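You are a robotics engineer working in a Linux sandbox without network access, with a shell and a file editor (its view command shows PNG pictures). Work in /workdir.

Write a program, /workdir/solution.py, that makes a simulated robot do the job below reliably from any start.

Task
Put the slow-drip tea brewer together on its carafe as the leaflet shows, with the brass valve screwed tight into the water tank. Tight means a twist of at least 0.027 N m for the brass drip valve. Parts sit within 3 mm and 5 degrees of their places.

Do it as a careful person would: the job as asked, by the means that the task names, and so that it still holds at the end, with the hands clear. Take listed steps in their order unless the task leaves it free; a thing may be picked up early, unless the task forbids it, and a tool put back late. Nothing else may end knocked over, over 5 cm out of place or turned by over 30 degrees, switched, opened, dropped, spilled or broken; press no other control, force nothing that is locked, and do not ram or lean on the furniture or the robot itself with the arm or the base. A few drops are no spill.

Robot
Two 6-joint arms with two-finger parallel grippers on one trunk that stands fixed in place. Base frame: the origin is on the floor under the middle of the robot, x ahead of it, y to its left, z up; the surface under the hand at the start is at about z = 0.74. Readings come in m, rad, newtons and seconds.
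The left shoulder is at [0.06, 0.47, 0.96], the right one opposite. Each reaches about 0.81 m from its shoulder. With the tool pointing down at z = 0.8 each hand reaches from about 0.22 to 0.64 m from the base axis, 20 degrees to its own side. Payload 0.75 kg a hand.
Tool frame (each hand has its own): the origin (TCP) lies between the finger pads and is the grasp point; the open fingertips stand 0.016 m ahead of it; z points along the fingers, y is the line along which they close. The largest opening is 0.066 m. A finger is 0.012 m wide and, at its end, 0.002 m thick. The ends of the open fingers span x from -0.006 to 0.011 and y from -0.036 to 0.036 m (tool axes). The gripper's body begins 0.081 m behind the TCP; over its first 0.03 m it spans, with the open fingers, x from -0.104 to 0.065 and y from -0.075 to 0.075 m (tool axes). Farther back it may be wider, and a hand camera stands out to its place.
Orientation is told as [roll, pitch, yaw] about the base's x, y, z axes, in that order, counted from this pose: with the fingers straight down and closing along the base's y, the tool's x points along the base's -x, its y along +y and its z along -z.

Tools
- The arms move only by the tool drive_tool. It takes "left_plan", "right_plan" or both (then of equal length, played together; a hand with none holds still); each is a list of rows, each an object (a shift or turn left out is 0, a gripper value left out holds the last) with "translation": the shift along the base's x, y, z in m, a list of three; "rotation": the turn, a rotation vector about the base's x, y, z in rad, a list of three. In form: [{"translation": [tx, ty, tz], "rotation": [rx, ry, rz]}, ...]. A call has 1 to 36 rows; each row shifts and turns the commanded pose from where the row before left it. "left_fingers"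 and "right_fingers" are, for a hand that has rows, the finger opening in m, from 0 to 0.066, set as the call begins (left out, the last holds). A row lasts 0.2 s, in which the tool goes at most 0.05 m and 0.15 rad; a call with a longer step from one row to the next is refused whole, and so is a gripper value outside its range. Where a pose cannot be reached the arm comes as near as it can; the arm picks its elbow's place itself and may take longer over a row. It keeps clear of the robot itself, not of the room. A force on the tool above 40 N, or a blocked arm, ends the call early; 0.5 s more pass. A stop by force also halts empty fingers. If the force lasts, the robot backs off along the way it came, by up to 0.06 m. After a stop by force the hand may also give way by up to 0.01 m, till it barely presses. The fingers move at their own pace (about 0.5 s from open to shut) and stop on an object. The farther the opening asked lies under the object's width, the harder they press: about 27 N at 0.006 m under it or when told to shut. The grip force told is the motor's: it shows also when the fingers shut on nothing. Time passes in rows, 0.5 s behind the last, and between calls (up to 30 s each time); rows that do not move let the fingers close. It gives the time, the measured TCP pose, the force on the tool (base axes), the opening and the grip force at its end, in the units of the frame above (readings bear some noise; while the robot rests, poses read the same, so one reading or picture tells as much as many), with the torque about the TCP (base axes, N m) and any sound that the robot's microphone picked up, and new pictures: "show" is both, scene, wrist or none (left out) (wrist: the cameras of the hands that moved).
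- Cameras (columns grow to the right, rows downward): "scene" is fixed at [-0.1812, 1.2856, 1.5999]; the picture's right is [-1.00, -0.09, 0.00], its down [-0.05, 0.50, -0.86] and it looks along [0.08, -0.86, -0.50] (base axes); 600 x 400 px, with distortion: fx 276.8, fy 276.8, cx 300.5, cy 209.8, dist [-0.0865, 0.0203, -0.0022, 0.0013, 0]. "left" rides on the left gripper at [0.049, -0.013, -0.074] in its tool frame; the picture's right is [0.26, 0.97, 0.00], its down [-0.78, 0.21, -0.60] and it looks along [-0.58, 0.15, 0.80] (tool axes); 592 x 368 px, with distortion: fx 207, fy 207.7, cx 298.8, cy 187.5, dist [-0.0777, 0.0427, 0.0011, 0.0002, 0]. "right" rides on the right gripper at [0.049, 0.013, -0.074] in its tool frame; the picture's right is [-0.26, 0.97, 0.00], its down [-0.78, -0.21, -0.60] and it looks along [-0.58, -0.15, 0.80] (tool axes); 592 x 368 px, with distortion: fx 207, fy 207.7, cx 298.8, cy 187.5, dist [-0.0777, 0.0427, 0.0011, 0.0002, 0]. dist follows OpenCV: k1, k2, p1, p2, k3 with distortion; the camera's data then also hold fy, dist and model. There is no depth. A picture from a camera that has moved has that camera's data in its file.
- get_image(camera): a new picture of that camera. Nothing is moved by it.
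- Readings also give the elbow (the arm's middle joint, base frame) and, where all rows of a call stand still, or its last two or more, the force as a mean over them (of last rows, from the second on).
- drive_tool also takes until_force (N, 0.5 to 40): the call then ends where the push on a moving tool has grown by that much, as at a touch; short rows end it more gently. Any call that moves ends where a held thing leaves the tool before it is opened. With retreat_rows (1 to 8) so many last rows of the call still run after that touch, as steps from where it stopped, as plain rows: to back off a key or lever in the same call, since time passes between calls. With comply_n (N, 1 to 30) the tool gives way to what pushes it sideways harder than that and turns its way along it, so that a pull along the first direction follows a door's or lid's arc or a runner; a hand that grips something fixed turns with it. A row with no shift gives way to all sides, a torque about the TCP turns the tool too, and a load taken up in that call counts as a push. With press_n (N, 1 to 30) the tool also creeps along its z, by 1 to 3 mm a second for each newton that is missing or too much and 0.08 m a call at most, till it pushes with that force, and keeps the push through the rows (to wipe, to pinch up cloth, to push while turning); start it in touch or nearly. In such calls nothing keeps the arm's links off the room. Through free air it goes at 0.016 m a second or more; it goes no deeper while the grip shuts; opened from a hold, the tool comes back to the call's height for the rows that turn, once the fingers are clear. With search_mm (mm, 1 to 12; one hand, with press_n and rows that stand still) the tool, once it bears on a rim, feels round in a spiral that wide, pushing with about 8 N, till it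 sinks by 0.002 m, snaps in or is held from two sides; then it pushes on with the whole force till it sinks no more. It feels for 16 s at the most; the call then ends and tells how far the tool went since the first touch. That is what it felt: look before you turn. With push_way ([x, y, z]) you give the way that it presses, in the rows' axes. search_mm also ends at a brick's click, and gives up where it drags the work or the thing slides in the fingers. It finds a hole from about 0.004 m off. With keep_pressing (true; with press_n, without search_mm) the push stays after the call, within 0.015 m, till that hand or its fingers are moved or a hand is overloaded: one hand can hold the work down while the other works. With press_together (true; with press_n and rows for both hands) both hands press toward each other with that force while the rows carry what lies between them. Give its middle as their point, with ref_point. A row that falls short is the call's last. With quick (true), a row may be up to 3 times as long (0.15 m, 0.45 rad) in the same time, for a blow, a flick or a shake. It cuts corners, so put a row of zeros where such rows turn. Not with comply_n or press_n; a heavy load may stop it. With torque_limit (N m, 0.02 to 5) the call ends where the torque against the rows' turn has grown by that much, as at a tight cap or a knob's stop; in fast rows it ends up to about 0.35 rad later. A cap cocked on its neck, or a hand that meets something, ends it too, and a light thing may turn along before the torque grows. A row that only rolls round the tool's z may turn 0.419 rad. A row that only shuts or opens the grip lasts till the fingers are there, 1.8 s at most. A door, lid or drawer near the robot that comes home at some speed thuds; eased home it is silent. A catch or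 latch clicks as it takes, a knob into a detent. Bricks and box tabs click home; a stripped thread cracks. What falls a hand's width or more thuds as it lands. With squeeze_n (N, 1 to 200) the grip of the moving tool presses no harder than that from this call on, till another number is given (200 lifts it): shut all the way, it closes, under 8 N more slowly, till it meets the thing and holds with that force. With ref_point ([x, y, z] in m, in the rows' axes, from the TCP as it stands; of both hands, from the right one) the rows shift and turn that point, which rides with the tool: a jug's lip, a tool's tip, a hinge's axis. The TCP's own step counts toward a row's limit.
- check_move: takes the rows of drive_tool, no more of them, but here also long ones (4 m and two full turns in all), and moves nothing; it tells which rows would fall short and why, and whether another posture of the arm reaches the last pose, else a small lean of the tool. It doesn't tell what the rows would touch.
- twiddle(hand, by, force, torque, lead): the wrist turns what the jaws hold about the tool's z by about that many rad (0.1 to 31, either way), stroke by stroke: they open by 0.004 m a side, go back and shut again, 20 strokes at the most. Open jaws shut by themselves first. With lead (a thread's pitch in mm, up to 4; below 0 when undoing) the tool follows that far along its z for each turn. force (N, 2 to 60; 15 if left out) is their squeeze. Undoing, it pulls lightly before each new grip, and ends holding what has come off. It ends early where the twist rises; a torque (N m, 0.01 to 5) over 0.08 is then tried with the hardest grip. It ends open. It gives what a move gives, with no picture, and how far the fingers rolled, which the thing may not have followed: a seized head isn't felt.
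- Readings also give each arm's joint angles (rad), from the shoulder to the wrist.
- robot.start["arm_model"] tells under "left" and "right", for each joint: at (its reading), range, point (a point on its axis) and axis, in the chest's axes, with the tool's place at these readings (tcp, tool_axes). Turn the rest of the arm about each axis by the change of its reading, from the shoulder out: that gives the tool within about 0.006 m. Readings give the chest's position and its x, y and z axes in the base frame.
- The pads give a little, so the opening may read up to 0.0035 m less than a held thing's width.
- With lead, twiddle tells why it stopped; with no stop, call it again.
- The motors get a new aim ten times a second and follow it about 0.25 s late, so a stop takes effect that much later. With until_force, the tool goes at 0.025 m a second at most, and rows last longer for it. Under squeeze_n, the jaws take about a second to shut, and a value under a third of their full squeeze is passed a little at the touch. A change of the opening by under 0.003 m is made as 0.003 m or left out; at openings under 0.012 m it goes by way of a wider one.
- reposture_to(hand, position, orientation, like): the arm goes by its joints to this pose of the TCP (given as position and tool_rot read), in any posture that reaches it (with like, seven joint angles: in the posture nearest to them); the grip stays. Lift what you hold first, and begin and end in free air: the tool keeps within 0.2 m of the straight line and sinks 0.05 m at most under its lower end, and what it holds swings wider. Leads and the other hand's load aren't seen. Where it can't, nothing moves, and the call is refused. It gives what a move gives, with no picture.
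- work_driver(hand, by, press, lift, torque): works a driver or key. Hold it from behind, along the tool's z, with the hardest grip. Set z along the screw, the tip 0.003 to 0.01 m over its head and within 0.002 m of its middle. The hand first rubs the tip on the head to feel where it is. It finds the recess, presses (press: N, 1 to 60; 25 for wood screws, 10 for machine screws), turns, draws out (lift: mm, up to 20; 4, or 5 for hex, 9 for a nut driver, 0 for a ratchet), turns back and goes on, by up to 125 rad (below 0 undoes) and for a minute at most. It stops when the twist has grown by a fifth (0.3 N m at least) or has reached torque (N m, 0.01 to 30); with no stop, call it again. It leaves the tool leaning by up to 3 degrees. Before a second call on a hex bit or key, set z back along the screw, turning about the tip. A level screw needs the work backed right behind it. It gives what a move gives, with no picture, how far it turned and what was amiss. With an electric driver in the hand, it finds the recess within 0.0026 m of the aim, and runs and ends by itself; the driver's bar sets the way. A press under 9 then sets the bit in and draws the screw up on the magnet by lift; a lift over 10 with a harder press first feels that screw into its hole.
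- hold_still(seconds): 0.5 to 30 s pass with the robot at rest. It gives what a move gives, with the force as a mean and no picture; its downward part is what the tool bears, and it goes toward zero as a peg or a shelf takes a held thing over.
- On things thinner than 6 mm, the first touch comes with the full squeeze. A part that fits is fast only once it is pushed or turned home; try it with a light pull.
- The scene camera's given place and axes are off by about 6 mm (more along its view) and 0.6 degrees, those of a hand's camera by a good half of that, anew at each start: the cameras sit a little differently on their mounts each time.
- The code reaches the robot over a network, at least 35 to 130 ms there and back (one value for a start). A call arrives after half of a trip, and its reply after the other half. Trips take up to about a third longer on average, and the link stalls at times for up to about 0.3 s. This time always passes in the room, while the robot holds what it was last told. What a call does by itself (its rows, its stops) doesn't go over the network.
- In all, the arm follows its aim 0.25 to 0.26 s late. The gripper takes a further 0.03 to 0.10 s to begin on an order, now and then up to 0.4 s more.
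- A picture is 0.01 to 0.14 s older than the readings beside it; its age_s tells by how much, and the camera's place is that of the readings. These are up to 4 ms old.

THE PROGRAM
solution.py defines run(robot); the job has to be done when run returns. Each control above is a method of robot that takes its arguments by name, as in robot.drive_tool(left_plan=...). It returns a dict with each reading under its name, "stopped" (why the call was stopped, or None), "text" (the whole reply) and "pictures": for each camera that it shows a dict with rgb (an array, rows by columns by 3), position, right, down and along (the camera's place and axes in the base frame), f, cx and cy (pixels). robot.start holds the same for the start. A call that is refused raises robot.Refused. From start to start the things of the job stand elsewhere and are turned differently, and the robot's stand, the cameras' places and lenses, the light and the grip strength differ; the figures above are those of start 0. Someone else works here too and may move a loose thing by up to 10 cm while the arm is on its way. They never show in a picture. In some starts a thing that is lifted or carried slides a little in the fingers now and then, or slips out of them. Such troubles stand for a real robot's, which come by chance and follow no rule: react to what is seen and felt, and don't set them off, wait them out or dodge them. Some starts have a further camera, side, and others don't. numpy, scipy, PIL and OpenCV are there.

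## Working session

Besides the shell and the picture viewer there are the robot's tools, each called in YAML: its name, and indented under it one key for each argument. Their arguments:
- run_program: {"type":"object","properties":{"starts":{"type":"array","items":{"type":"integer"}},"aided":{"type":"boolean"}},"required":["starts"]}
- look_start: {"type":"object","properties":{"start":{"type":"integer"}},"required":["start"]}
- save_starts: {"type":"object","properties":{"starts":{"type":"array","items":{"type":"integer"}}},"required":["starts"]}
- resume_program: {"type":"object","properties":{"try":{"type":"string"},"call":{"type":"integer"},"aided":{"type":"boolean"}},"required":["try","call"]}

Start 0 reads:
time: 0.0
left_position: [0.3817, 0.2817, 1.082]
left_tool_rot: [0.004, 0.008, -0.002]
left_ft_force: [0.1, 0.4, -0.2]
left_moment: [0.02, 0.02, 0.0]
left_finger_gap: 0.0659
left_grip_force: 0.0
left_joint angles: [0.529, 0.054, 0.0, 1.431, 0.002, 1.665, 0.527]
left_elbow: [0.125, 0.432, 1.2561]
right_position: [0.3375, -0.106, 1.01]
right_tool_rot: [-0.012, 0.008, 0.002]
right_ft_force: [0.1, 0.6, 0.3]
right_moment: [0.02, -0.01, -0.01]
right_finger_gap: 0.0659
right_grip_force: 0.2
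right_joint angles: [0.92, 0.358, 0.0, 1.248, 0.0, 1.552, 0.916]
right_elbow: [0.1571, -0.3421, 1.22]
chest position: [-0.0001, 0.0001, 0.9599]
chest axes: [[1.0, 0.0, 0.0], [0.0, 1.0, 0.0], [0.0, 0.0, 1.0]]
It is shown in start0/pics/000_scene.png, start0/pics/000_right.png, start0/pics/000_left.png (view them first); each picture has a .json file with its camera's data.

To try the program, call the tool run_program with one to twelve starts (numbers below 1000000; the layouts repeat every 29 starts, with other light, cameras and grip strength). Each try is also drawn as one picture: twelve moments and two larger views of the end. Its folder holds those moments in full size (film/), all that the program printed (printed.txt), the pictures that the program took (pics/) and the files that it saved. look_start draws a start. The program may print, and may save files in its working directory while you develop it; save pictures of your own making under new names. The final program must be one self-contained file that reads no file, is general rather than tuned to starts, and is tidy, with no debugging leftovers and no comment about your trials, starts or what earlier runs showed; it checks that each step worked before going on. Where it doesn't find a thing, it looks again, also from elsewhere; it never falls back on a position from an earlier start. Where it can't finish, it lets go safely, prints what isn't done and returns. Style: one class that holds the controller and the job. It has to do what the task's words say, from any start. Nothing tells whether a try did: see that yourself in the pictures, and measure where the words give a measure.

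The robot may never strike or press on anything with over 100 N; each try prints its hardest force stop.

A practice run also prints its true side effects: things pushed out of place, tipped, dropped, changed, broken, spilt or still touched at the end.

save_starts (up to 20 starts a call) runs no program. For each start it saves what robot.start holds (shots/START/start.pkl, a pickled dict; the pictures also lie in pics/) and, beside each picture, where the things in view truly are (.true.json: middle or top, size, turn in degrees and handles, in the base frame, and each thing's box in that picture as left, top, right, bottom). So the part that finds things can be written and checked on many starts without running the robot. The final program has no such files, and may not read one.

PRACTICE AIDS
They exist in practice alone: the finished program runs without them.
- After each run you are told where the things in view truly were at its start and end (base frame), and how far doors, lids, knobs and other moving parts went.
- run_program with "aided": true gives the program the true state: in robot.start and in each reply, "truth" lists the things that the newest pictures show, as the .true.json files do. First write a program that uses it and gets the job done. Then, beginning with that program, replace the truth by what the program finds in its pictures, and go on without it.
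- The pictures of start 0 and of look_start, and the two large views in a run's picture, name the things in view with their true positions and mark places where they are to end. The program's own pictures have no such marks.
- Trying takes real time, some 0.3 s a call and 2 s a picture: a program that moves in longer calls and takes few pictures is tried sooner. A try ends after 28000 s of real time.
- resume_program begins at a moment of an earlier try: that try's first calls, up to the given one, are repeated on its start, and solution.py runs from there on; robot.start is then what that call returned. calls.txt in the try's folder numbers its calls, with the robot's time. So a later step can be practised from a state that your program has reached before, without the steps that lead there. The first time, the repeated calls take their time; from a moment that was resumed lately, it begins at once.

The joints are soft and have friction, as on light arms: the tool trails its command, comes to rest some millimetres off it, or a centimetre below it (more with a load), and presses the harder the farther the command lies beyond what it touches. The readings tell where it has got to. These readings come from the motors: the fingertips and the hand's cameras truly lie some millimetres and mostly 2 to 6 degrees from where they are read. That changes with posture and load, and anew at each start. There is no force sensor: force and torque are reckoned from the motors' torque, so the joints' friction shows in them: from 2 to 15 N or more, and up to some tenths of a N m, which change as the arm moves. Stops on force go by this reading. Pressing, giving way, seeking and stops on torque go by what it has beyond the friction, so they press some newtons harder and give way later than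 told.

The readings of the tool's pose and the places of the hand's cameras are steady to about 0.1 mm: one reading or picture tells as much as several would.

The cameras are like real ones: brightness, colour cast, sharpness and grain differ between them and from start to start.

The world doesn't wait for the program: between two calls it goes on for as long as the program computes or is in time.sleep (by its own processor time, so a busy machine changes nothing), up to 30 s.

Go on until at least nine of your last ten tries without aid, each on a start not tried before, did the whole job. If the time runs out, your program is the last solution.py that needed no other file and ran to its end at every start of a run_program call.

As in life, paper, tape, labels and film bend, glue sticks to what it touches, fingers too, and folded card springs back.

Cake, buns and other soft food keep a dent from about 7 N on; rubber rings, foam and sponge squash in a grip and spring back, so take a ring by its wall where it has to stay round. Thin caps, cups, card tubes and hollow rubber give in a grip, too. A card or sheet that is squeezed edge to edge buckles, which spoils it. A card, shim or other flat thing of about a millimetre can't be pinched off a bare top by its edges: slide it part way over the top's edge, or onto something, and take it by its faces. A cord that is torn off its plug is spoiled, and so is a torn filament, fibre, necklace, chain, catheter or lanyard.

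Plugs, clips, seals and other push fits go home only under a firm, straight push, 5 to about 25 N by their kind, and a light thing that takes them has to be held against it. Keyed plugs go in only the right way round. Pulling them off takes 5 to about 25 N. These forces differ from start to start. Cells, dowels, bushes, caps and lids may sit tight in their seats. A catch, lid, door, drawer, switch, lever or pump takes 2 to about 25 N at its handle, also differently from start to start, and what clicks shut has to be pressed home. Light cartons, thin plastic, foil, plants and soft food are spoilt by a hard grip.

```bash
cd /workdir; ls -laR . | head -60; cat start0/pics/*.json; nproc; python3 -V; pip list 2>/dev/null | head -80
```

```text
.:
total 16
drwxr-xr-x  4 agent agent 4096 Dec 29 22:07 .
drwxr-xr-x 22 root  root  4096 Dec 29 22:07 ..
drwxr-xr-x  2 agent agent 4096 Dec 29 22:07 pics
drwxr-xr-x  3 agent agent 4096 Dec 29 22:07 start0

./pics:
total 8
drwxr-xr-x 2 agent agent 4096 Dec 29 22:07 .
drwxr-xr-x 4 agent agent 4096 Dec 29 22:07 ..

./start0:
total 12
drwxr-xr-x 3 agent agent 4096 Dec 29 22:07 .
drwxr-xr-x 4 agent agent 4096 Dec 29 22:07 ..
drwxr-xr-x 2 agent agent 4096 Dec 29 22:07 pics

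./start0/pics:
total 920
drwxr-xr-x 2 agent agent   4096 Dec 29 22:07 .
drwxr-xr-x 3 agent agent   4096 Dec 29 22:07 ..
-rw-r--r-- 1 agent agent    274 Jan  1  1970 000_left.json
-rw-r--r-- 1 agent agent 297950 Jan  1  1970 000_left.png
-rw-r--r-- 1 agent agent    278 Jan  1  1970 000_right.json
-rw-r--r-- 1 agent agent 292112 Jan  1  1970 000_right.png
-rw-r--r-- 1 agent agent    279 Jan  1  1970 000_scene.json
-rw-r--r-- 1 agent agent 327528 Jan  1  1970 000_scene.png
{"position": [0.3347, 0.2694, 1.1556], "right": [-0.2562, 0.9666, 0.0057], "down": [0.7806, 0.2034, 0.591], "along": [0.5701, 0.156, -0.8066], "f": 207.0, "cx": 298.8, "cy": 187.5, "fy": 207.7, "dist": [-0.0777, 0.0427, 0.0011, 0.0002, 0], "model": "radial", "age_s": 0.129}{"position": [0.289, -0.0923, 1.0845], "right": [0.2536, 0.9672, -0.0129], "down": [0.7806, -0.1968, 0.5933], "along": [0.5714, -0.1605, -0.8049], "f": 207.0, "cx": 298.8, "cy": 187.5, "fy": 207.7, "dist": [-0.0777, 0.0427, 0.0011, 0.0002, 0], "model": "radial", "age_s": 0.124}{"position": [-0.1812, 1.2856, 1.5999], "right": [-0.9958, -0.0913, 0.0], "down": [-0.0458, 0.5002, -0.8647], "along": [0.0789, -0.8611, -0.5023], "f": 276.8, "cx": 300.5, "cy": 209.8, "fy": 276.8, "dist": [-0.0865, 0.0203, -0.0022, 0.0013, 0], "model": "radial", "age_s": 0.124}2
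Python 3.13.15
```

View /workdir/start0/pics/000_scene.png

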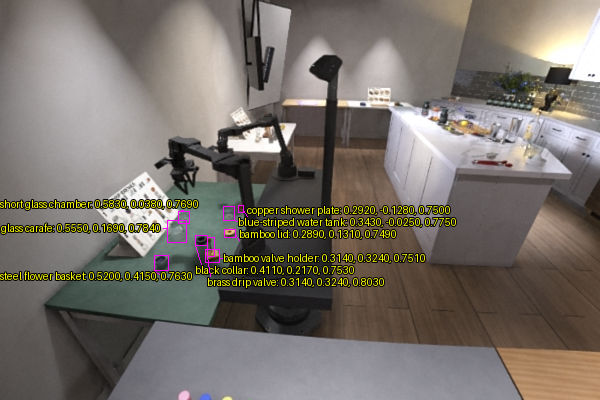

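View /workdir/start0/pics/000_right.png

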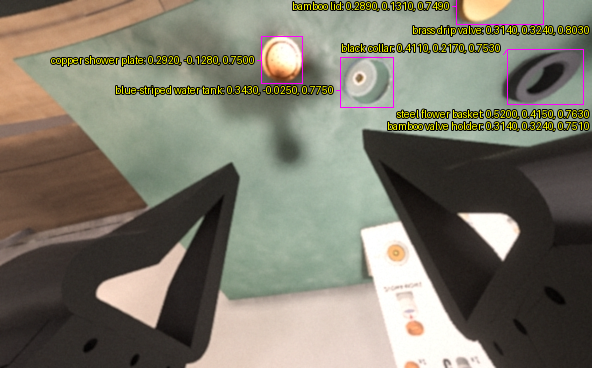

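View /workdir/start0/pics/000_left.png

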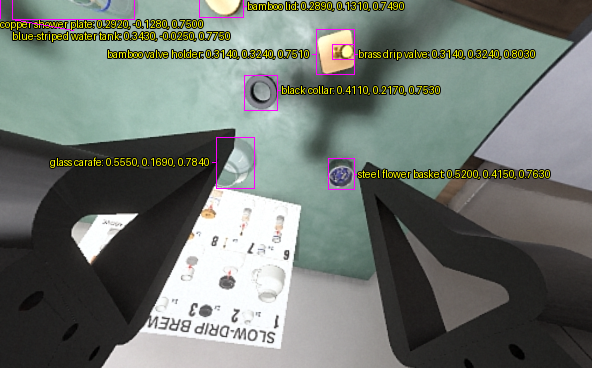

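save_starts:
  starts: [0,1,2,3,4,5,6,7,8,9,10,11,12,13,14,15,16,17,18,19]

```text
shots/0: start.pkl, pics/000_scene.true.json, pics/000_right.true.json, pics/000_left.true.json
shots/1: start.pkl, pics/000_scene.true.json, pics/000_right.true.json, pics/000_left.true.json, pics/000_side.true.json
shots/2: start.pkl, pics/000_scene.true.json, pics/000_right.true.json, pics/000_left.true.json, pics/000_side.true.json
shots/3: start.pkl, pics/000_scene.true.json, pics/000_right.true.json, pics/000_left.true.json, pics/000_side.true.json
shots/4: start.pkl, pics/000_scene.true.json, pics/000_right.true.json, pics/000_left.true.json
shots/5: start.pkl, pics/000_scene.true.json, pics/000_right.true.json, pics/000_left.true.json, pics/000_side.true.json
shots/6: start.pkl, pics/000_scene.true.json, pics/000_right.true.json, pics/000_left.true.json
shots/7: start.pkl, pics/000_scene.true.json, pics/000_right.true.json, pics/000_left.true.json, pics/000_side.true.json
shots/8: start.pkl, pics/000_scene.true.json, pics/000_right.true.json, pics/000_left.true.json, pics/000_side.true.json
shots/9: start.pkl, pics/000_scene.true.json, pics/000_right.true.json, pics/000_left.true.json, pics/000_side.true.json
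shots/10: start.pkl, pics/000_scene.true.json, pics/000_right.true.json, pics/000_left.true.json
shots/11: start.pkl, pics/000_scene.true.json, pics/000_right.true.json, pics/000_left.true.json, pics/000_side.true.json
shots/12: start.pkl, pics/000_scene.true.json, pics/000_right.true.json, pics/000_left.true.json, pics/000_side.true.json
shots/13: start.pkl, pics/000_scene.true.json, pics/000_right.true.json, pics/000_left.true.json, pics/000_side.true.json
shots/14: start.pkl, pics/000_scene.true.json, pics/000_right.true.json, pics/000_left.true.json, pics/000_side.true.json
shots/15: start.pkl, pics/000_scene.true.json, pics/000_right.true.json, pics/000_left.true.json, pics/000_side.true.json
shots/16: start.pkl, pics/000_scene.true.json, pics/000_right.true.json, pics/000_left.true.json, pics/000_side.true.json
shots/17: start.pkl, pics/000_scene.true.json, pics/000_right.true.json, pics/000_left.true.json, pics/000_side.true.json
shots/18: start.pkl, pics/000_scene.true.json, pics/000_right.true.json, pics/000_left.true.json, pics/000_side.true.json
shots/19: start.pkl, pics/000_scene.true.json, pics/000_right.true.json, pics/000_left.true.json
```

look_start:
  start: 1

```text
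time: 0.0
left_position: [0.3469, 0.0705, 0.9762]
left_tool_rot: [0.012, 0.009, -0.001]
left_ft_force: [-0.1, -0.6, 0.4]
left_moment: [0.02, -0.03, 0.01]
left_finger_gap: 0.066
left_grip_force: 0.0
left_joint angles: [0.948, 0.497, 0.0, 1.138, 0.0, 1.522, 0.946]
left_elbow: [0.174, 0.3111, 1.195]
right_position: [0.4077, -0.3099, 1.0251]
right_tool_rot: [-0.004, 0.01, 0.002]
right_ft_force: [0.5, -1.2, 0.1]
right_moment: [-0.01, -0.01, -0.02]
right_finger_gap: 0.066
right_grip_force: 0.1
right_joint angles: [0.431, 0.091, 0.0, 1.576, 0.002, 1.487, 0.429]
right_elbow: [0.139, -0.4341, 1.2531]
chest position: [-0.0, -0.0, 0.9601]
chest axes: [[1.0, 0.0, 0.0], [0.0, 1.0, 0.0], [0.0, 0.0, 1.0]]
pictures: runs/002_start1/pics/000_scene.png, runs/002_start1/pics/000_right.png, runs/002_start1/pics/000_left.png, runs/002_start1/pics/000_side.png
```

```bash
cd /workdir; cat shots/0/pics/000_scene.true.json; echo; cat shots/0/pics/000_left.true.json; echo; python3 -c "
import pickle
d=pickle.load(open('shots/0/start.pkl','rb'))
for k,v in d.items():
    if k=='pictures':
        for c,p in v.items(): print(c,{a:(b.shape if hasattr(b,'shape') and a=='rgb' else b) for a,b in p.items()})
    else: print(k,repr(v))
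"; python3 -c "import numpy,scipy,cv2,PIL;print(numpy.__version__,scipy.__version__,cv2.__version__,PIL.__version__)"; python3 -c "import matplotlib" ; python3 -c "import torch"; python3 -c "import sklearn"; which gcc g++; free -g
```

```text
{"time_s": 0.0, "things": [{"name": "glass carafe", "centre": [0.555, 0.169, 0.784], "size": [0.121, 0.088, 0.088], "yaw": -106.0, "tilt": 0, "foot_top_z": [0.74, 0.828], "box": [167, 220, 186, 242]}, {"name": "black collar", "centre": [0.411, 0.217, 0.753], "size": [0.058, 0.057, 0.026], "yaw": -151.0, "tilt": 0, "foot_top_z": [0.74, 0.766], "box": [195, 235, 207, 245]}, {"name": "short glass chamber", "centre": [0.583, 0.038, 0.769], "size": [0.056, 0.056, 0.058], "yaw": 36.0, "tilt": 0, "foot_top_z": [0.74, 0.798], "box": [178, 211, 189, 223]}, {"name": "steel flower basket", "centre": [0.52, 0.415, 0.763], "size": [0.056, 0.055, 0.046], "yaw": -77.0, "tilt": 0, "foot_top_z": [0.74, 0.786], "box": [154, 255, 168, 270]}, {"name": "copper shower plate", "centre": [0.292, -0.128, 0.75], "size": [0.056, 0.055, 0.021], "yaw": -135.0, "tilt": 0, "foot_top_z": [0.74, 0.761], "box": [238, 205, 243, 212]}, {"name": "blue-striped water tank", "centre": [0.343, -0.025, 0.775], "size": [0.056, 0.056, 0.07], "yaw": 90.0, "tilt": 0, "foot_top_z": [0.74, 0.81], "box": [223, 206, 234, 220]}, {"name": "bamboo lid", "centre": [0.289, 0.131, 0.749], "size": [0.058, 0.057, 0.019], "yaw": -120.0, "tilt": 0, "foot_top_z": [0.74, 0.759], "box": [224, 229, 235, 237]}, {"name": "brass drip valve", "centre": [0.314, 0.324, 0.803], "size": [0.016, 0.016, 0.104], "yaw": -59.0, "tilt": 0, "foot_top_z": [0.751, 0.855], "box": [207, 237, 214, 256]}, {"name": "bamboo valve holder", "centre": [0.314, 0.324, 0.751], "size": [0.055, 0.055, 0.022], "yaw": -59.0, "tilt":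 0, "foot_top_z": [0.74, 0.762], "box": [205, 249, 219, 262]}]}
{"time_s": 0.0, "things": [{"name": "glass carafe", "centre": [0.555, 0.169, 0.784], "size": [0.121, 0.088, 0.088], "yaw": -106.0, "tilt": 0, "foot_top_z": [0.74, 0.828], "box": [216, 137, 254, 188]}, {"name": "black collar", "centre": [0.411, 0.217, 0.753], "size": [0.058, 0.057, 0.026], "yaw": -151.0, "tilt": 0, "foot_top_z": [0.74, 0.766], "box": [244, 75, 277, 110]}, {"name": "short glass chamber", "centre": [0.583, 0.038, 0.769], "size": [0.056, 0.056, 0.058], "yaw": 36.0, "tilt": 0, "foot_top_z": [0.74, 0.798]}, {"name": "steel flower basket", "centre": [0.52, 0.415, 0.763], "size": [0.056, 0.055, 0.046], "yaw": -77.0, "tilt": 0, "foot_top_z": [0.74, 0.786], "box": [328, 158, 354, 189]}, {"name": "copper shower plate", "centre": [0.292, -0.128, 0.75], "size": [0.056, 0.055, 0.021], "yaw": -135.0, "tilt": 0, "foot_top_z": [0.74, 0.761], "box": [-146, -210, 5, -97]}, {"name": "blue-striped water tank", "centre": [0.343, -0.025, 0.775], "size": [0.056, 0.056, 0.07], "yaw": 90.0, "tilt": 0, "foot_top_z": [0.74, 0.81], "box": [12, -88, 134, 19]}, {"name": "bamboo lid", "centre": [0.289, 0.131, 0.749], "size": [0.058, 0.057, 0.019], "yaw": -120.0, "tilt": 0, "foot_top_z": [0.74, 0.759], "box": [199, -43, 243, 17]}, {"name": "brass drip valve", "centre": [0.314, 0.324, 0.803], "size": [0.016, 0.016, 0.104], "yaw": -59.0, "tilt": 0, "foot_top_z": [0.751, 0.855], "box": [332, 44, 354, 59]}, {"name": "bamboo valve holder", "centre": [0.314, 0.324, 0.751], "size": [0.055, 0.055, 0.022], "yaw": -59.0, "tilt": 0, "foot_top_z": [0.74, 0.762], "box": [316, 29, 354, 74]}]}
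stopped None
text 'time: 0.0\nleft_position: [0.3817, 0.2817, 1.082]\nleft_tool_rot: [0.004, 0.008, -0.002]\nleft_ft_force: [0.1, 0.4, -0.2]\nleft_moment: [0.02, 0.02, 0.0]\nleft_finger_gap: 0.0659\nleft_grip_force: 0.0\nleft_joint angles: [0.529, 0.054, 0.0, 1.431, 0.002, 1.665, 0.527]\nleft_elbow: [0.125, 0.432, 1.2561]\nright_position: [0.3375, -0.106, 1.01]\nright_tool_rot: [-0.012, 0.008, 0.002]\nright_ft_force: [0.1, 0.6, 0.3]\nright_moment: [0.02, -0.01, -0.01]\nright_finger_gap: 0.0659\nright_grip_force: 0.2\nright_joint angles: [0.92, 0.358, 0.0, 1.248, 0.0, 1.552, 0.916]\nright_elbow: [0.1571, -0.3421, 1.22]\nchest position: [-0.0001, 0.0001, 0.9599]\nchest axes: [[1.0, 0.0, 0.0], [0.0, 1.0, 0.0], [0.0, 0.0, 1.0]]'
time 0.0
left_position [0.3817, 0.2817, 1.082]
left_tool_rot [0.004, 0.008, -0.002]
left_ft_force [0.1, 0.4, -0.2]
left_moment [0.02, 0.02, 0.0]
left_finger_gap 0.0659
left_grip_force 0.0
left_joint angles [0.529, 0.054, 0.0, 1.431, 0.002, 1.665, 0.527]
left_elbow [0.125, 0.432, 1.2561]
right_position [0.3375, -0.106, 1.01]
right_tool_rot [-0.012, 0.008, 0.002]
right_ft_force [0.1, 0.6, 0.3]
right_moment [0.02, -0.01, -0.01]
right_finger_gap 0.0659
right_grip_force 0.2
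right_joint angles [0.92, 0.358, 0.0, 1.248, 0.0, 1.552, 0.916]
right_elbow [0.1571, -0.3421, 1.22]
chest position [-0.0001, 0.0001, 0.9599]
chest axes [[1.0, 0.0, 0.0], [0.0, 1.0, 0.0], [0.0, 0.0, 1.0]]
scene {'position': array([-0.1812,  1.2856,  1.5999]), 'right': array([-0.9958, -0.0913,  0.    ]), 'down': array([-0.0458,  0.5002, -0.8647]), 'along': array([ 0.0789, -0.8611, -0.5023]), 'f': 276.8, 'cx': 300.5, 'cy': 209.8, 'fy': 276.8, 'dist': array([-0.0865,  0.0203, -0.0022,  0.0013,  0.    ]), 'model': 'radial', 'age_s': 0.124, 'rgb': (400, 600, 3)}
right {'position': array([ 0.289 , -0.0923,  1.0845]), 'right': array([ 0.2536,  0.9672, -0.0129]), 'down': array([ 0.7806, -0.1968,  0.5933]), 'along': array([ 0.5714, -0.1605, -0.8049]), 'f': 207.0, 'cx': 298.8, 'cy': 187.5, 'fy': 207.7, 'dist': array([-0.0777,  0.0427,  0.0011,  0.0002,  0.    ]), 'model': 'radial', 'age_s': 0.124, 'rgb': (368, 592, 3)}
left {'position': array([0.3347, 0.2694, 1.1556]), 'right': array([-0.2562,  0.9666,  0.0057]), 'down': array([0.7806, 0.2034, 0.591 ]), 'along': array([ 0.5701,  0.156 , -0.8066]), 'f': 207.0, 'cx': 298.8, 'cy': 187.5, 'fy': 207.7, 'dist': array([-0.0777,  0.0427,  0.0011,  0.0002,  0.    ]), 'model': 'radial', 'age_s': 0.129, 'rgb': (368, 592, 3)}
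arm_model {'left': {'at': [0.52831, 0.05463, 0.0, 1.43134, 0.00192, 1.66592, 0.52674], 'range': [[-3.05433, 3.05433], [-1.81514, 1.22173], [0.0, 0.0], [0.03491, 3.10669], [-3.05433, 3.05433], [-1.8326, 2.19911], [-3.05433, 3.05433]], 'point': [[0.06, 0.47, -0.048], [0.06, 0.47, 0.0], [0.06, 0.47, 0.0], [0.1255, 0.4318, 0.2963], [0.2976, 0.3313, 0.3133], [0.3837, 0.2811, 0.3217], [0.3826, 0.2814, 0.217]], 'axis': [[0.0, 0.0, -1.0], [0.5041, 0.8636, 0.0], [0.0, 0.0, 0.0], [0.5041, 0.8636, 0.0], [-0.8605, 0.5023, -0.0848], [0.5043, 0.8635, -0.0019], [0.0098, -0.0035, 0.9999]], 'slides': [False, False, False, False, False, False, False], 'tcp': [0.3818, 0.2818, 0.122], 'tool_axes': [[-1.0, 0.0009, 0.009], [0.001, 1.0, 0.0035], [-0.009, 0.0035, -1.0]]}, 'right': {'at': [0.91944, 0.35779, 0.0, 1.24791, 0.0, 1.55073, 0.91717], 'range': [[-3.05433, 3.05433], [-1.81514, 1.22173], [0.0, 0.0], [0.03491, 3.10669], [-3.05433, 3.05433], [-1.8326, 2.19911], [-3.05433, 3.05433]], 'point': [[0.06, -0.47, -0.0481], [0.06, -0.47, 0.0], [0.06, -0.47, 0.0], [0.1575, -0.3421, 0.2602], [0.2787, -0.1831, 0.2532], [0.3393, -0.1037, 0.2497], [0.3383, -0.1049, 0.145]], 'axis': [[0.0, 0.0, 1.0], [-0.7953, 0.6062, 0.0], [0.0, 0.0, 0.0], [-0.7953, 0.6062, 0.0], [0.6059, 0.7948, -0.0348], [-0.7953, 0.6062, -0.0001], [-0.0089, -0.0118, -0.9999]], 'slides': [False, False, False, False, False, False, False], 'tcp': [0.3376, -0.106, 0.05], 'tool_axes': [[-1.0, -0.0015, 0.0081], [-0.0016, 0.9999, -0.0118], [-0.0081, -0.0118, -0.9999]]}}
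2.3.5 1.16.1 4.12.0 12.3.0
               total        used        free      shared  buff/cache   available
Mem:               3           0           3           0           0           3
Swap:              0           0           0Traceback (most recent call last):
  File "<string>", line 1, in <module>
    import matplotlib
ModuleNotFoundError: No module named 'matplotlib'
Traceback (most recent call last):
  File "<string>", line 1, in <module>
    import torch
ModuleNotFoundError: No module named 'torch'
Traceback (most recent call last):
  File "<string>", line 1, in <module>
    import sklearn
ModuleNotFoundError: No module named 'sklearn'
which: no gcc in (/usr/local/sbin:/usr/local/bin:/usr/sbin:/usr/bin:/sbin:/bin)
which: no g++ in (/usr/local/sbin:/usr/local/bin:/usr/sbin:/usr/bin:/sbin:/bin)
```

View /workdir/runs/002_start1/pics/000_side.png

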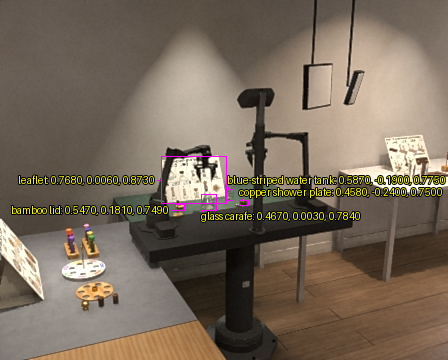

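save_starts:
  starts: [20,21,22,23,24,25,26,27,28]

```text
shots/20: start.pkl, pics/000_scene.true.json, pics/000_right.true.json, pics/000_left.true.json, pics/000_side.true.json
shots/21: start.pkl, pics/000_scene.true.json, pics/000_right.true.json, pics/000_left.true.json, pics/000_side.true.json
shots/22: start.pkl, pics/000_scene.true.json, pics/000_right.true.json, pics/000_left.true.json, pics/000_side.true.json
shots/23: start.pkl, pics/000_scene.true.json, pics/000_right.true.json, pics/000_left.true.json, pics/000_side.true.json
shots/24: start.pkl, pics/000_scene.true.json, pics/000_right.true.json, pics/000_left.true.json, pics/000_side.true.json
shots/25: start.pkl, pics/000_scene.true.json, pics/000_right.true.json, pics/000_left.true.json, pics/000_side.true.json
shots/26: start.pkl, pics/000_scene.true.json, pics/000_right.true.json, pics/000_left.true.json, pics/000_side.true.json
shots/27: start.pkl, pics/000_scene.true.json, pics/000_right.true.json, pics/000_left.true.json, pics/000_side.true.json
shots/28: start.pkl, pics/000_scene.true.json, pics/000_right.true.json, pics/000_left.true.json, pics/000_side.true.json
```

```bash
cd /workdir; cat > lay.py <<'E'
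import json,glob,pickle,sys
for s in range(29):
    T={}
    for f in glob.glob(f'shots/{s}/pics/*.true.json'):
        for t in json.load(open(f))['things']: T[t['name']]=t
    d=pickle.load(open(f'shots/{s}/start.pkl','rb'))
    print('==',s,d['left_position'],d['right_position'],d['chest position'],list(d['pictures']), d['pictures']['scene']['position'])
    for n,t in sorted(T.items()): print('   %-28s'%n,t['centre'],t['size'],t['yaw'],t['tilt'],t['foot_top_z'],{k:v for k,v in t.items() if k not in('name','centre','size','yaw','tilt','foot_top_z','box')} or '')
E
python3 lay.py | head -150
```

```text
== 0 [0.3817, 0.2817, 1.082] [0.3375, -0.106, 1.01] [-0.0001, 0.0001, 0.9599] ['scene', 'right', 'left'] [-0.1812  1.2856  1.5999]
   bamboo lid                   [0.289, 0.131, 0.749] [0.058, 0.057, 0.019] -120.0 0 [0.74, 0.759] 
   bamboo valve holder          [0.314, 0.324, 0.751] [0.055, 0.055, 0.022] -59.0 0 [0.74, 0.762] 
   black collar                 [0.411, 0.217, 0.753] [0.058, 0.057, 0.026] -151.0 0 [0.74, 0.766] 
   blue-striped water tank      [0.343, -0.025, 0.775] [0.056, 0.056, 0.07] 90.0 0 [0.74, 0.81] 
   brass drip valve             [0.314, 0.324, 0.803] [0.016, 0.016, 0.104] -59.0 0 [0.751, 0.855] 
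   copper shower plate          [0.292, -0.128, 0.75] [0.056, 0.055, 0.021] -135.0 0 [0.74, 0.761] 
   glass carafe                 [0.555, 0.169, 0.784] [0.121, 0.088, 0.088] -106.0 0 [0.74, 0.828] 
   short glass chamber          [0.583, 0.038, 0.769] [0.056, 0.056, 0.058] 36.0 0 [0.74, 0.798] 
   steel flower basket          [0.52, 0.415, 0.763] [0.056, 0.055, 0.046] -77.0 0 [0.74, 0.786] 
== 1 [0.3469, 0.0705, 0.9762] [0.4077, -0.3099, 1.0251] [-0.0, -0.0, 0.9601] ['scene', 'right', 'left', 'side'] [0.0221 0.9803 1.8278]
   bamboo lid                   [0.547, 0.181, 0.749] [0.058, 0.057, 0.019] -65.0 0 [0.74, 0.759] 
   bamboo valve holder          [0.387, 0.248, 0.751] [0.055, 0.055, 0.022] -110.0 0 [0.74, 0.762] 
   black collar                 [0.329, 0.117, 0.753] [0.058, 0.057, 0.026] 15.0 0 [0.74, 0.766] 
   blue-striped water tank      [0.587, -0.19, 0.775] [0.056, 0.056, 0.07] 87.0 0 [0.74, 0.81] 
   brass drip valve             [0.387, 0.248, 0.803] [0.016, 0.016, 0.104] -110.0 0 [0.751, 0.855] 
   copper shower plate          [0.458, -0.24, 0.75] [0.056, 0.055, 0.021] 141.0 0 [0.74, 0.761] 
   glass carafe                 [0.467, 0.003, 0.784] [0.121, 0.088, 0.088] -154.0 0 [0.74, 0.828] 
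   leaflet                      [0.768, 0.006, 0.873] [0.42, 0.193, 0.265] -92.0 0 [0.74, 1.005] 
   short glass chamber          [0.554, -0.357, 0.769] [0.056, 0.056, 0.058] -103.0 0 [0.74, 0.798] 
   steel flower basket          [0.326, -0.142, 0.763] [0.056, 0.055, 0.046] 138.0 0 [0.74, 0.786] 
== 2 [0.2811, 0.0732, 1.0603] [0.3194, -0.1519, 1.0228] [0.0001, -0.0, 0.96] ['scene', 'right', 'left', 'side'] [-0.1255  0.0157  1.501 ]
   bamboo lid                   [0.548, 0.343, 0.749] [0.058, 0.057, 0.019] 4.0 0 [0.74, 0.759] 
   bamboo valve holder          [0.559, 0.24, 0.751] [0.055, 0.055, 0.022] -97.0 0 [0.74, 0.762] 
   black collar                 [0.485, 0.119, 0.753] [0.058, 0.057, 0.026] -68.0 0 [0.74, 0.766] 
   blue-striped water tank      [0.664, -0.266, 0.775] [0.056, 0.056, 0.07] 92.0 0 [0.74, 0.81] 
   brass drip valve             [0.559, 0.24, 0.803] [0.016, 0.016, 0.104] -97.0 0 [0.751, 0.855] 
   copper shower plate          [0.407, -0.286, 0.75] [0.056, 0.055, 0.021] 55.0 0 [0.74, 0.761] 
   glass carafe                 [0.451, -0.157, 0.784] [0.121, 0.088, 0.088] 41.0 0 [0.74, 0.828] 
   short glass chamber          [0.401, -0.029, 0.769] [0.056, 0.056, 0.058] -32.0 0 [0.74, 0.798] 
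   steel flower basket          [0.605, 0.124, 0.763] [0.056, 0.055, 0.046] -62.0 0 [0.74, 0.786] 
== 3 [0.2825, 0.0672, 1.055] [0.3132, -0.1657, 1.0728] [-0.0001, -0.0001, 0.9601] ['scene', 'right', 'left', 'side'] [0.5278 0.8133 1.4381]
   bamboo lid                   [0.543, 0.222, 0.749] [0.058, 0.057, 0.019] 22.0 0 [0.74, 0.759] 
   bamboo valve holder          [0.417, 0.158, 0.751] [0.055, 0.055, 0.022] -78.0 0 [0.74, 0.762] 
   black collar                 [0.47, 0.347, 0.753] [0.058, 0.057, 0.026] -63.0 0 [0.74, 0.766] 
   blue-striped water tank      [0.446, 0.062, 0.775] [0.056, 0.056, 0.07] 162.0 0 [0.74, 0.81] 
   brass drip valve             [0.417, 0.158, 0.803] [0.016, 0.016, 0.104] -78.0 0 [0.751, 0.855] 
   copper shower plate          [0.598, -0.186, 0.75] [0.056, 0.055, 0.021] -162.0 0 [0.74, 0.761] 
   glass carafe                 [0.484, -0.081, 0.784] [0.121, 0.088, 0.088] -86.0 0 [0.74, 0.828] 
   short glass chamber          [0.485, -0.357, 0.769] [0.056, 0.056, 0.058] -111.0 0 [0.74, 0.798] 
   steel flower basket          [0.54, 0.076, 0.763] [0.056, 0.055, 0.046] 160.0 0 [0.74, 0.786] 
== 4 [0.312, 0.1689, 1.0631] [0.327, -0.1368, 1.0504] [-0.0, 0.0, 0.9601] ['scene', 'right', 'left'] [0.0788 0.9189 2.003 ]
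   bamboo lid                   [0.32, 0.291, 0.749] [0.058, 0.057, 0.019] 166.0 0 [0.74, 0.759] 
   bamboo valve holder          [0.467, 0.297, 0.751] [0.055, 0.055, 0.022] -94.0 0 [0.74, 0.762] 
   black collar                 [0.43, 0.211, 0.753] [0.058, 0.057, 0.026] 9.0 0 [0.74, 0.766] 
   blue-striped water tank      [0.285, 0.15, 0.775] [0.056, 0.056, 0.07] -129.0 0 [0.74, 0.81] 
   brass drip valve             [0.467, 0.297, 0.803] [0.016, 0.016, 0.104] -94.0 0 [0.751, 0.855] 
   copper shower plate          [0.583, -0.129, 0.75] [0.056, 0.055, 0.021] 13.0 0 [0.74, 0.761] 
   glass carafe                 [0.425, 0.039, 0.784] [0.121, 0.088, 0.088] -88.0 0 [0.74, 0.828] 
   short glass chamber          [0.457, -0.274, 0.769] [0.056, 0.056, 0.058] -82.0 0 [0.74, 0.798] 
   steel flower basket          [0.552, 0.11, 0.763] [0.056, 0.055, 0.046] -57.0 0 [0.74, 0.786] 
== 5 [0.3319, 0.1241, 1.0487] [0.3201, -0.1523, 1.0603] [0.0001, 0.0001, 0.96] ['scene', 'right', 'left', 'side'] [0.6993 0.531  1.9522]
   bamboo lid                   [0.418, 0.143, 0.749] [0.058, 0.057, 0.019] 160.0 0 [0.74, 0.759] 
   bamboo valve holder          [0.29, 0.313, 0.751] [0.055, 0.055, 0.022] -53.0 0 [0.74, 0.762] 
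   black collar                 [0.415, 0.243, 0.753] [0.058, 0.057, 0.026] 7.0 0 [0.74, 0.766] 
   blue-striped water tank      [0.581, -0.107, 0.775] [0.056, 0.056, 0.07] 93.0 0 [0.74, 0.81] 
   brass drip valve             [0.29, 0.313, 0.803] [0.016, 0.016, 0.104] -53.0 0 [0.751, 0.855] 
   copper shower plate          [0.442, -0.182, 0.75] [0.056, 0.055, 0.021] -1.0 0 [0.74, 0.761] 
   glass carafe                 [0.313, 0.006, 0.784] [0.121, 0.088, 0.088] 69.0 0 [0.74, 0.828] 
   short glass chamber          [0.487, 0.039, 0.769] [0.056, 0.056, 0.058] 169.0 0 [0.74, 0.798] 
   steel flower basket          [0.594, 0.312, 0.763] [0.056, 0.055, 0.046] -119.0 0 [0.74, 0.786] 
== 6 [0.356, 0.2825, 1.0163] [0.3506, -0.0459, 0.9763] [-0.0002, -0.0, 0.9598] ['scene', 'right', 'left'] [0.1828 1.2505 1.4422]
   bamboo lid                   [0.417, 0.321, 0.749] [0.058, 0.057, 0.019] 74.0 0 [0.74, 0.759] 
   bamboo valve holder          [0.309, 0.377, 0.751] [0.055, 0.055, 0.022] -98.0 0 [0.74, 0.762] 
   black collar                 [0.405, 0.031, 0.753] [0.058, 0.057, 0.026] -130.0 0 [0.74, 0.766] 
   blue-striped water tank      [0.497, 0.056, 0.775] [0.056, 0.056, 0.07] 166.0 0 [0.74, 0.81] 
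   brass drip valve             [0.309, 0.377, 0.803] [0.016, 0.016, 0.104] -98.0 0 [0.751, 0.855] 
   copper shower plate          [0.544, -0.095, 0.75] [0.056, 0.055, 0.021] 159.0 0 [0.74, 0.761] 
   glass carafe                 [0.571, 0.313, 0.784] [0.121, 0.088, 0.088] -36.0 0 [0.74, 0.828] 
   short glass chamber          [0.597, 0.085, 0.769] [0.056, 0.056, 0.058] 103.0 0 [0.74, 0.798] 
   steel flower basket          [0.347, 0.166, 0.763] [0.056, 0.055, 0.046] 27.0 0 [0.74, 0.786] 
== 7 [0.3314, 0.2556, 1.0866] [0.3475, -0.0674, 1.0026] [0.0001, -0.0, 0.9599] ['scene', 'right', 'left', 'side'] [-0.1639  1.2099  2.0945]
   bamboo lid                   [0.371, 0.405, 0.749] [0.058, 0.057, 0.019] -71.0 0 [0.74, 0.759] 
   black collar                 [0.406, 0.044, 0.753] [0.058, 0.057, 0.026] 19.0 0 [0.74, 0.766] 
   blue-striped water tank      [0.647, -0.055, 0.775] [0.056, 0.056, 0.07] -154.0 0 [0.74, 0.81] 
   brass drip valve             [0.558, 0.457, 0.803] [0.016, 0.016, 0.104] -119.0 0 [0.751, 0.855] 
   copper shower plate          [0.445, -0.223, 0.75] [0.056, 0.055, 0.021] -130.0 0 [0.74, 0.761] 
   glass carafe                 [0.451, 0.217, 0.784] [0.121, 0.088, 0.088] 109.0 0 [0.74, 0.828] 
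   short glass chamber          [0.475, -0.083, 0.769] [0.056, 0.056, 0.058] 138.0 0 [0.74, 0.798] 
   steel flower basket          [0.66, 0.272, 0.763] [0.056, 0.055, 0.046] 158.0 0 [0.74, 0.786] 
== 8 [0.3819, 0.2715, 1.0584] [0.2814, -0.069, 1.0607] [-0.0002, 0.0002, 0.9599] ['scene', 'right', 'left', 'side'] [-0.1913  1.2831  1.607 ]
   bamboo lid                   [0.519, 0.256, 0.749] [0.058, 0.057, 0.019] -44.0 0 [0.74, 0.759] 
   bamboo valve holder          [0.586, 0.382, 0.751] [0.055, 0.055, 0.022] -83.0 0 [0.74, 0.762] 
   black collar                 [0.466, 0.149, 0.753] [0.058, 0.057, 0.026] -111.0 0 [0.74, 0.766] 
   blue-striped water tank      [0.581, -0.343, 0.775] [0.056, 0.056, 0.07] 119.0 0 [0.74, 0.81] 
   brass drip valve             [0.586, 0.382, 0.803] [0.016, 0.016, 0.104] -83.0 0 [0.751, 0.855] 
   copper shower plate          [0.407, -0.052, 0.75] [0.056, 0.055, 0.021] -7.0 0 [0.74, 0.761] 
   glass carafe                 [0.731, 0.293, 0.784] [0.121, 0.088, 0.088] 6.0 0 [0.74, 0.828] 
   short glass chamber          [0.471, -0.179, 0.769] [0.056, 0.056, 0.058] -85.0 0 [0.74, 0.798] 
   steel flower basket          [0.44, 0.029, 0.763] [0.056, 0.055, 0.046] -8.0 0 [0.74, 0.786] 
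== 9 [0.3473, 0.0697, 1.0047] [0.3102, -0.1712, 1.0889] [-0.0001, 0.0003, 0.9599] ['scene', 'right', 'left', 'side'] [0.293  0.968  1.9624]
   bamboo lid                   [0.63, 0.115, 0.749] [0.058, 0.057, 0.019] -166.0 0 [0.74, 0.759] 
   bamboo valve holder          [0.524, 0.311, 0.751] [0.055, 0.055, 0.022] -122.0 0 [0.74, 0.762] 
   black collar                 [0.48, 0.226, 0.753] [0.058, 0.057, 0.026] -6.0 0 [0.74, 0.766] 
   blue-striped water tank      [0.453, -0.028, 0.775] [0.056, 0.056, 0.07] -6.0 0 [0.74, 0.81] 
   brass drip valve             [0.524, 0.311, 0.803] [0.016, 0.016, 0.104] -122.0 0 [0.751, 0.855] 
   copper shower plate          [0.521, 0.08, 0.75] [0.056, 0.055, 0.021] -96.0 0 [0.74, 0.761] 
   glass carafe                 [0.319, -0.106, 0.784] [0.121, 0.088, 0.088] -101.0 0 [0.74, 0.828] 
   short glass chamber          [0.504, -0.258, 0.769] [0.056, 0.056, 0.058] -136.0 0 [0.74, 0.798] 
   steel flower basket          [0.366, 0.106, 0.763] [0.056, 0.055, 0.046] -76.0 0 [0.74, 0.786] 
== 10 [0.3047, 0.1817, 1.0944] [0.3334, -0.118, 0.9992] [0.0001, 0.0001, 0.9602] ['scene', 'right', 'left'] [-0.0383  1.1272  1.8228]
   bamboo lid                   [0.537, 0.378, 0.749] [0.058, 0.057, 0.019] 70.0 0 [0.74, 0.759] 
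   bamboo valve holder          [0.44, 0.32, 0.751] [0.055, 0.055, 0.022] -53.0 0 [0.74, 0.762] 
   black collar                 [0.338, 0.198, 0.753] [0.058, 0.057, 0.026] -63.0 0 [0.74, 0.766] 
   blue-striped water tank      [0.365, 0.04, 0.775] [0.056, 0.056, 0.07] 28.0 0 [0.74, 0.81] 
   brass drip valve             [0.44, 0.32, 0.803] [0.016, 0.016, 0.104] -53.0 0 [0.751, 0.855] 
   copper shower plate          [0.308, -0.175, 0.75] [0.056, 0.055, 0.021] 3.0 0 [0.74, 0.761] 
   glass carafe                 [0.57, 0.119, 0.784] [0.121, 0.088, 0.088] -64.0 0 [0.74, 0.828] 
   short glass chamber          [0.354, -0.075, 0.769] [0.056, 0.056, 0.058] -107.0 0 [0.74, 0.798] 
   steel flower basket          [0.549, -0.027, 0.763] [0.056, 0.055, 0.046] 110.0 0 [0.74, 0.786] 
== 11 [0.3366, 0.1093, 1.0402] [0.3012, -0.1862, 1.0945] [0.0, 0.0, 0.9601] ['scene', 'right', 'left', 'side'] [-0.1446  1.1624  1.5661]
   bamboo lid                   [0.401, -0.033, 0.749] [0.058, 0.057, 0.019] 145.0 0 [0.74, 0.759] 
   bamboo valve holder          [0.526, 0.327, 0.751] [0.055, 0.055, 0.022] -82.0 0 [0.74, 0.762] 
   black collar                 [0.548, 0.19, 0.753] [0.058, 0.057, 0.026] 8.0 0 [0.74, 0.766] 
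   blue-striped water tank      [0.566, -0.238, 0.775] [0.056, 0.056, 0.07] 28.0 0 [0.74, 0.81] 
   brass drip valve             [0.526, 0.327, 0.803] [0.016, 0.016, 0.104] -82.0 0 [0.751, 0.855] 
   copper shower plate          [0.457, -0.27, 0.75] [0.056, 0.055, 0.021] -158.0 0 [0.74, 0.761] 
   glass carafe                 [0.563, 0.041, 0.784] [0.121, 0.088, 0.088] -33.0 0 [0.74, 0.828] 
   short glass chamber          [0.453, -0.156, 0.769] [0.056, 0.056, 0.058] -109.0 0 [0.74, 0.798] 
   steel flower basket          [0.429, 0.13, 0.763] [0.056, 0.055, 0.046] 84.0 0 [0.74, 0.786] 
== 12 [0.2633, 0.1233, 1.0769] [0.3283, -0.133, 1.0436] [-0.0, -0.0002, 0.96] ['scene', 'right', 'left', 'side'] [0.6199 0.5122 1.9059]
   bamboo lid                   [0.342, -0.039, 0.749] [0.058, 0.057, 0.019] -36.0 0 [0.74, 0.759] 
   black collar                 [0.335, 0.16, 0.753] [0.058, 0.057, 0.026] -21.0 0 [0.74, 0.766] 
   blue-striped water tank      [0.352, -0.204, 0.775] [0.056, 0.056, 0.07] 82.0 0 [0.74, 0.81] 
   brass drip valve             [0.573, 0.224, 0.803] [0.016, 0.016, 0.104] -128.0 0 [0.751, 0.855] 
   copper shower plate          [0.524, -0.116, 0.75] [0.056, 0.055, 0.021] -176.0 0 [0.74, 0.761] 
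   glass carafe                 [0.455, 0.165, 0.784] [0.121, 0.088, 0.088] -73.0 0 [0.74, 0.828] 
   short glass chamber          [0.474, -0.332, 0.769] [0.056, 0.056, 0.058] 111.0 0 [0.74, 0.798] 
   steel flower basket          [0.613, 0.101, 0.763] [0.056, 0.055, 0.046] -140.0 0 [0.74, 0.786] 
== 13 [0.4057, 0.3304, 1.0694] [0.2895, -0.0164, 1.059] [-0.0001, 0.0, 0.9599] ['scene', 'right', 'left', 'side'] [-0.1332  0.0157  1.4908]
   bamboo lid                   [0.579, 0.431, 0.749] [0.058, 0.057, 0.019] 155.0 0 [0.74, 0.759] 
   bamboo valve holder          [0.379, 0.391, 0.751] [0.055, 0.055, 0.022] -104.0 0 [0.74, 0.762] 
   black collar                 [0.612, 0.243, 0.753] [0.058, 0.057, 0.026] 21.0 0 [0.74, 0.766] 
   blue-striped water tank      [0.501, 0.106, 0.775] [0.056, 0.056, 0.07] -127.0 0 [0.74, 0.81] 
   brass drip valve             [0.379, 0.391, 0.803] [0.016, 0.016, 0.104] -104.0 0 [0.751, 0.855] 
   copper shower plate          [0.338, -0.234, 0.75] [0.056, 0.055, 0.021] -143.0 0 [0.74, 0.761] 
   glass carafe                 [0.329, 0.177, 0.784] [0.121, 0.088, 0.088] 0.0 0 [0.74, 0.828] 
   short glass chamber          [0.618, 0.104, 0.769] [0.056, 0.056, 0.058] -87.0 0 [0.74, 0.798] 
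   steel flower basket          [0.296, 0.375, 0.763] [0.056, 0.055, 0.046] 79.0 0 [0.74, 0.786] 
== 14 [0.2817, 0.0694, 1.0686] [0.3197, -0.152, 1.0447] [0.0001, 0.0, 0.9601] ['scene', 'right', 'left', 'side'] [0.6278 0.9741 2.0618]
   bamboo lid                   [0.45, 0.238, 0.749] [0.058, 0.057, 0.019] 166.0 0 [0.74, 0.759] 
   bamboo valve holder          [0.321, 0.173, 0.751] [0.055, 0.055, 0.022] -87.0 0 [0.74, 0.762] 
   black collar                 [0.42, -0.124, 0.753] [0.058, 0.057, 0.026] -37.0 0 [0.74, 0.766] 
   blue-striped water tank      [0.46, -0.312, 0.775] [0.056, 0.056, 0.07] 95.0 0 [0.74, 0.81] 
   brass drip valve             [0.321, 0.173, 0.803] [0.016, 0.016, 0.104] -87.0 0 [0.751, 0.855] 
   copper shower plate          [0.566, -0.098, 0.75] [0.056, 0.055, 0.021] -88.0 0 [0.74, 0.761] 
   glass carafe                 [0.321, 0.002, 0.784] [0.121, 0.088, 0.088] -165.0 0 [0.74, 0.828] 
   short glass chamber          [0.31, -0.349, 0.769] [0.056, 0.056, 0.058] 34.0 0 [0.74, 0.798] 
   steel flower basket          [0.466, 0.367, 0.763] [0.056, 0.055, 0.046] -145.0 0 [0.74, 0.786] 
== 15 [0.3153, 0.1624, 1.0904] [0.3339, -0.1176, 1.0112] [0.0001, -0.0, 0.9599] ['scene', 'right', 'left', 'side'] [-0.1346  0.0271  1.4931]Traceback (most recent call last):
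  File "/workdir/lay.py", line 7, in <module>
    print('==',s,d['left_position'],d['right_position'],d['chest position'],list(d['pictures']), d['pictures']['scene']['position'])
    ~~~~~^^^^^^^^^^^^^^^^^^^^^^^^^^^^^^^^^^^^^^^^^^^^^^^^^^^^^^^^^^^^^^^^^^^^^^^^^^^^^^^^^^^^^^^^^^^^^^^^^^^^^^^^^^^^^^^^^^^^^^^^^^^
BrokenPipeError: [Errno 32] Broken pipe
```

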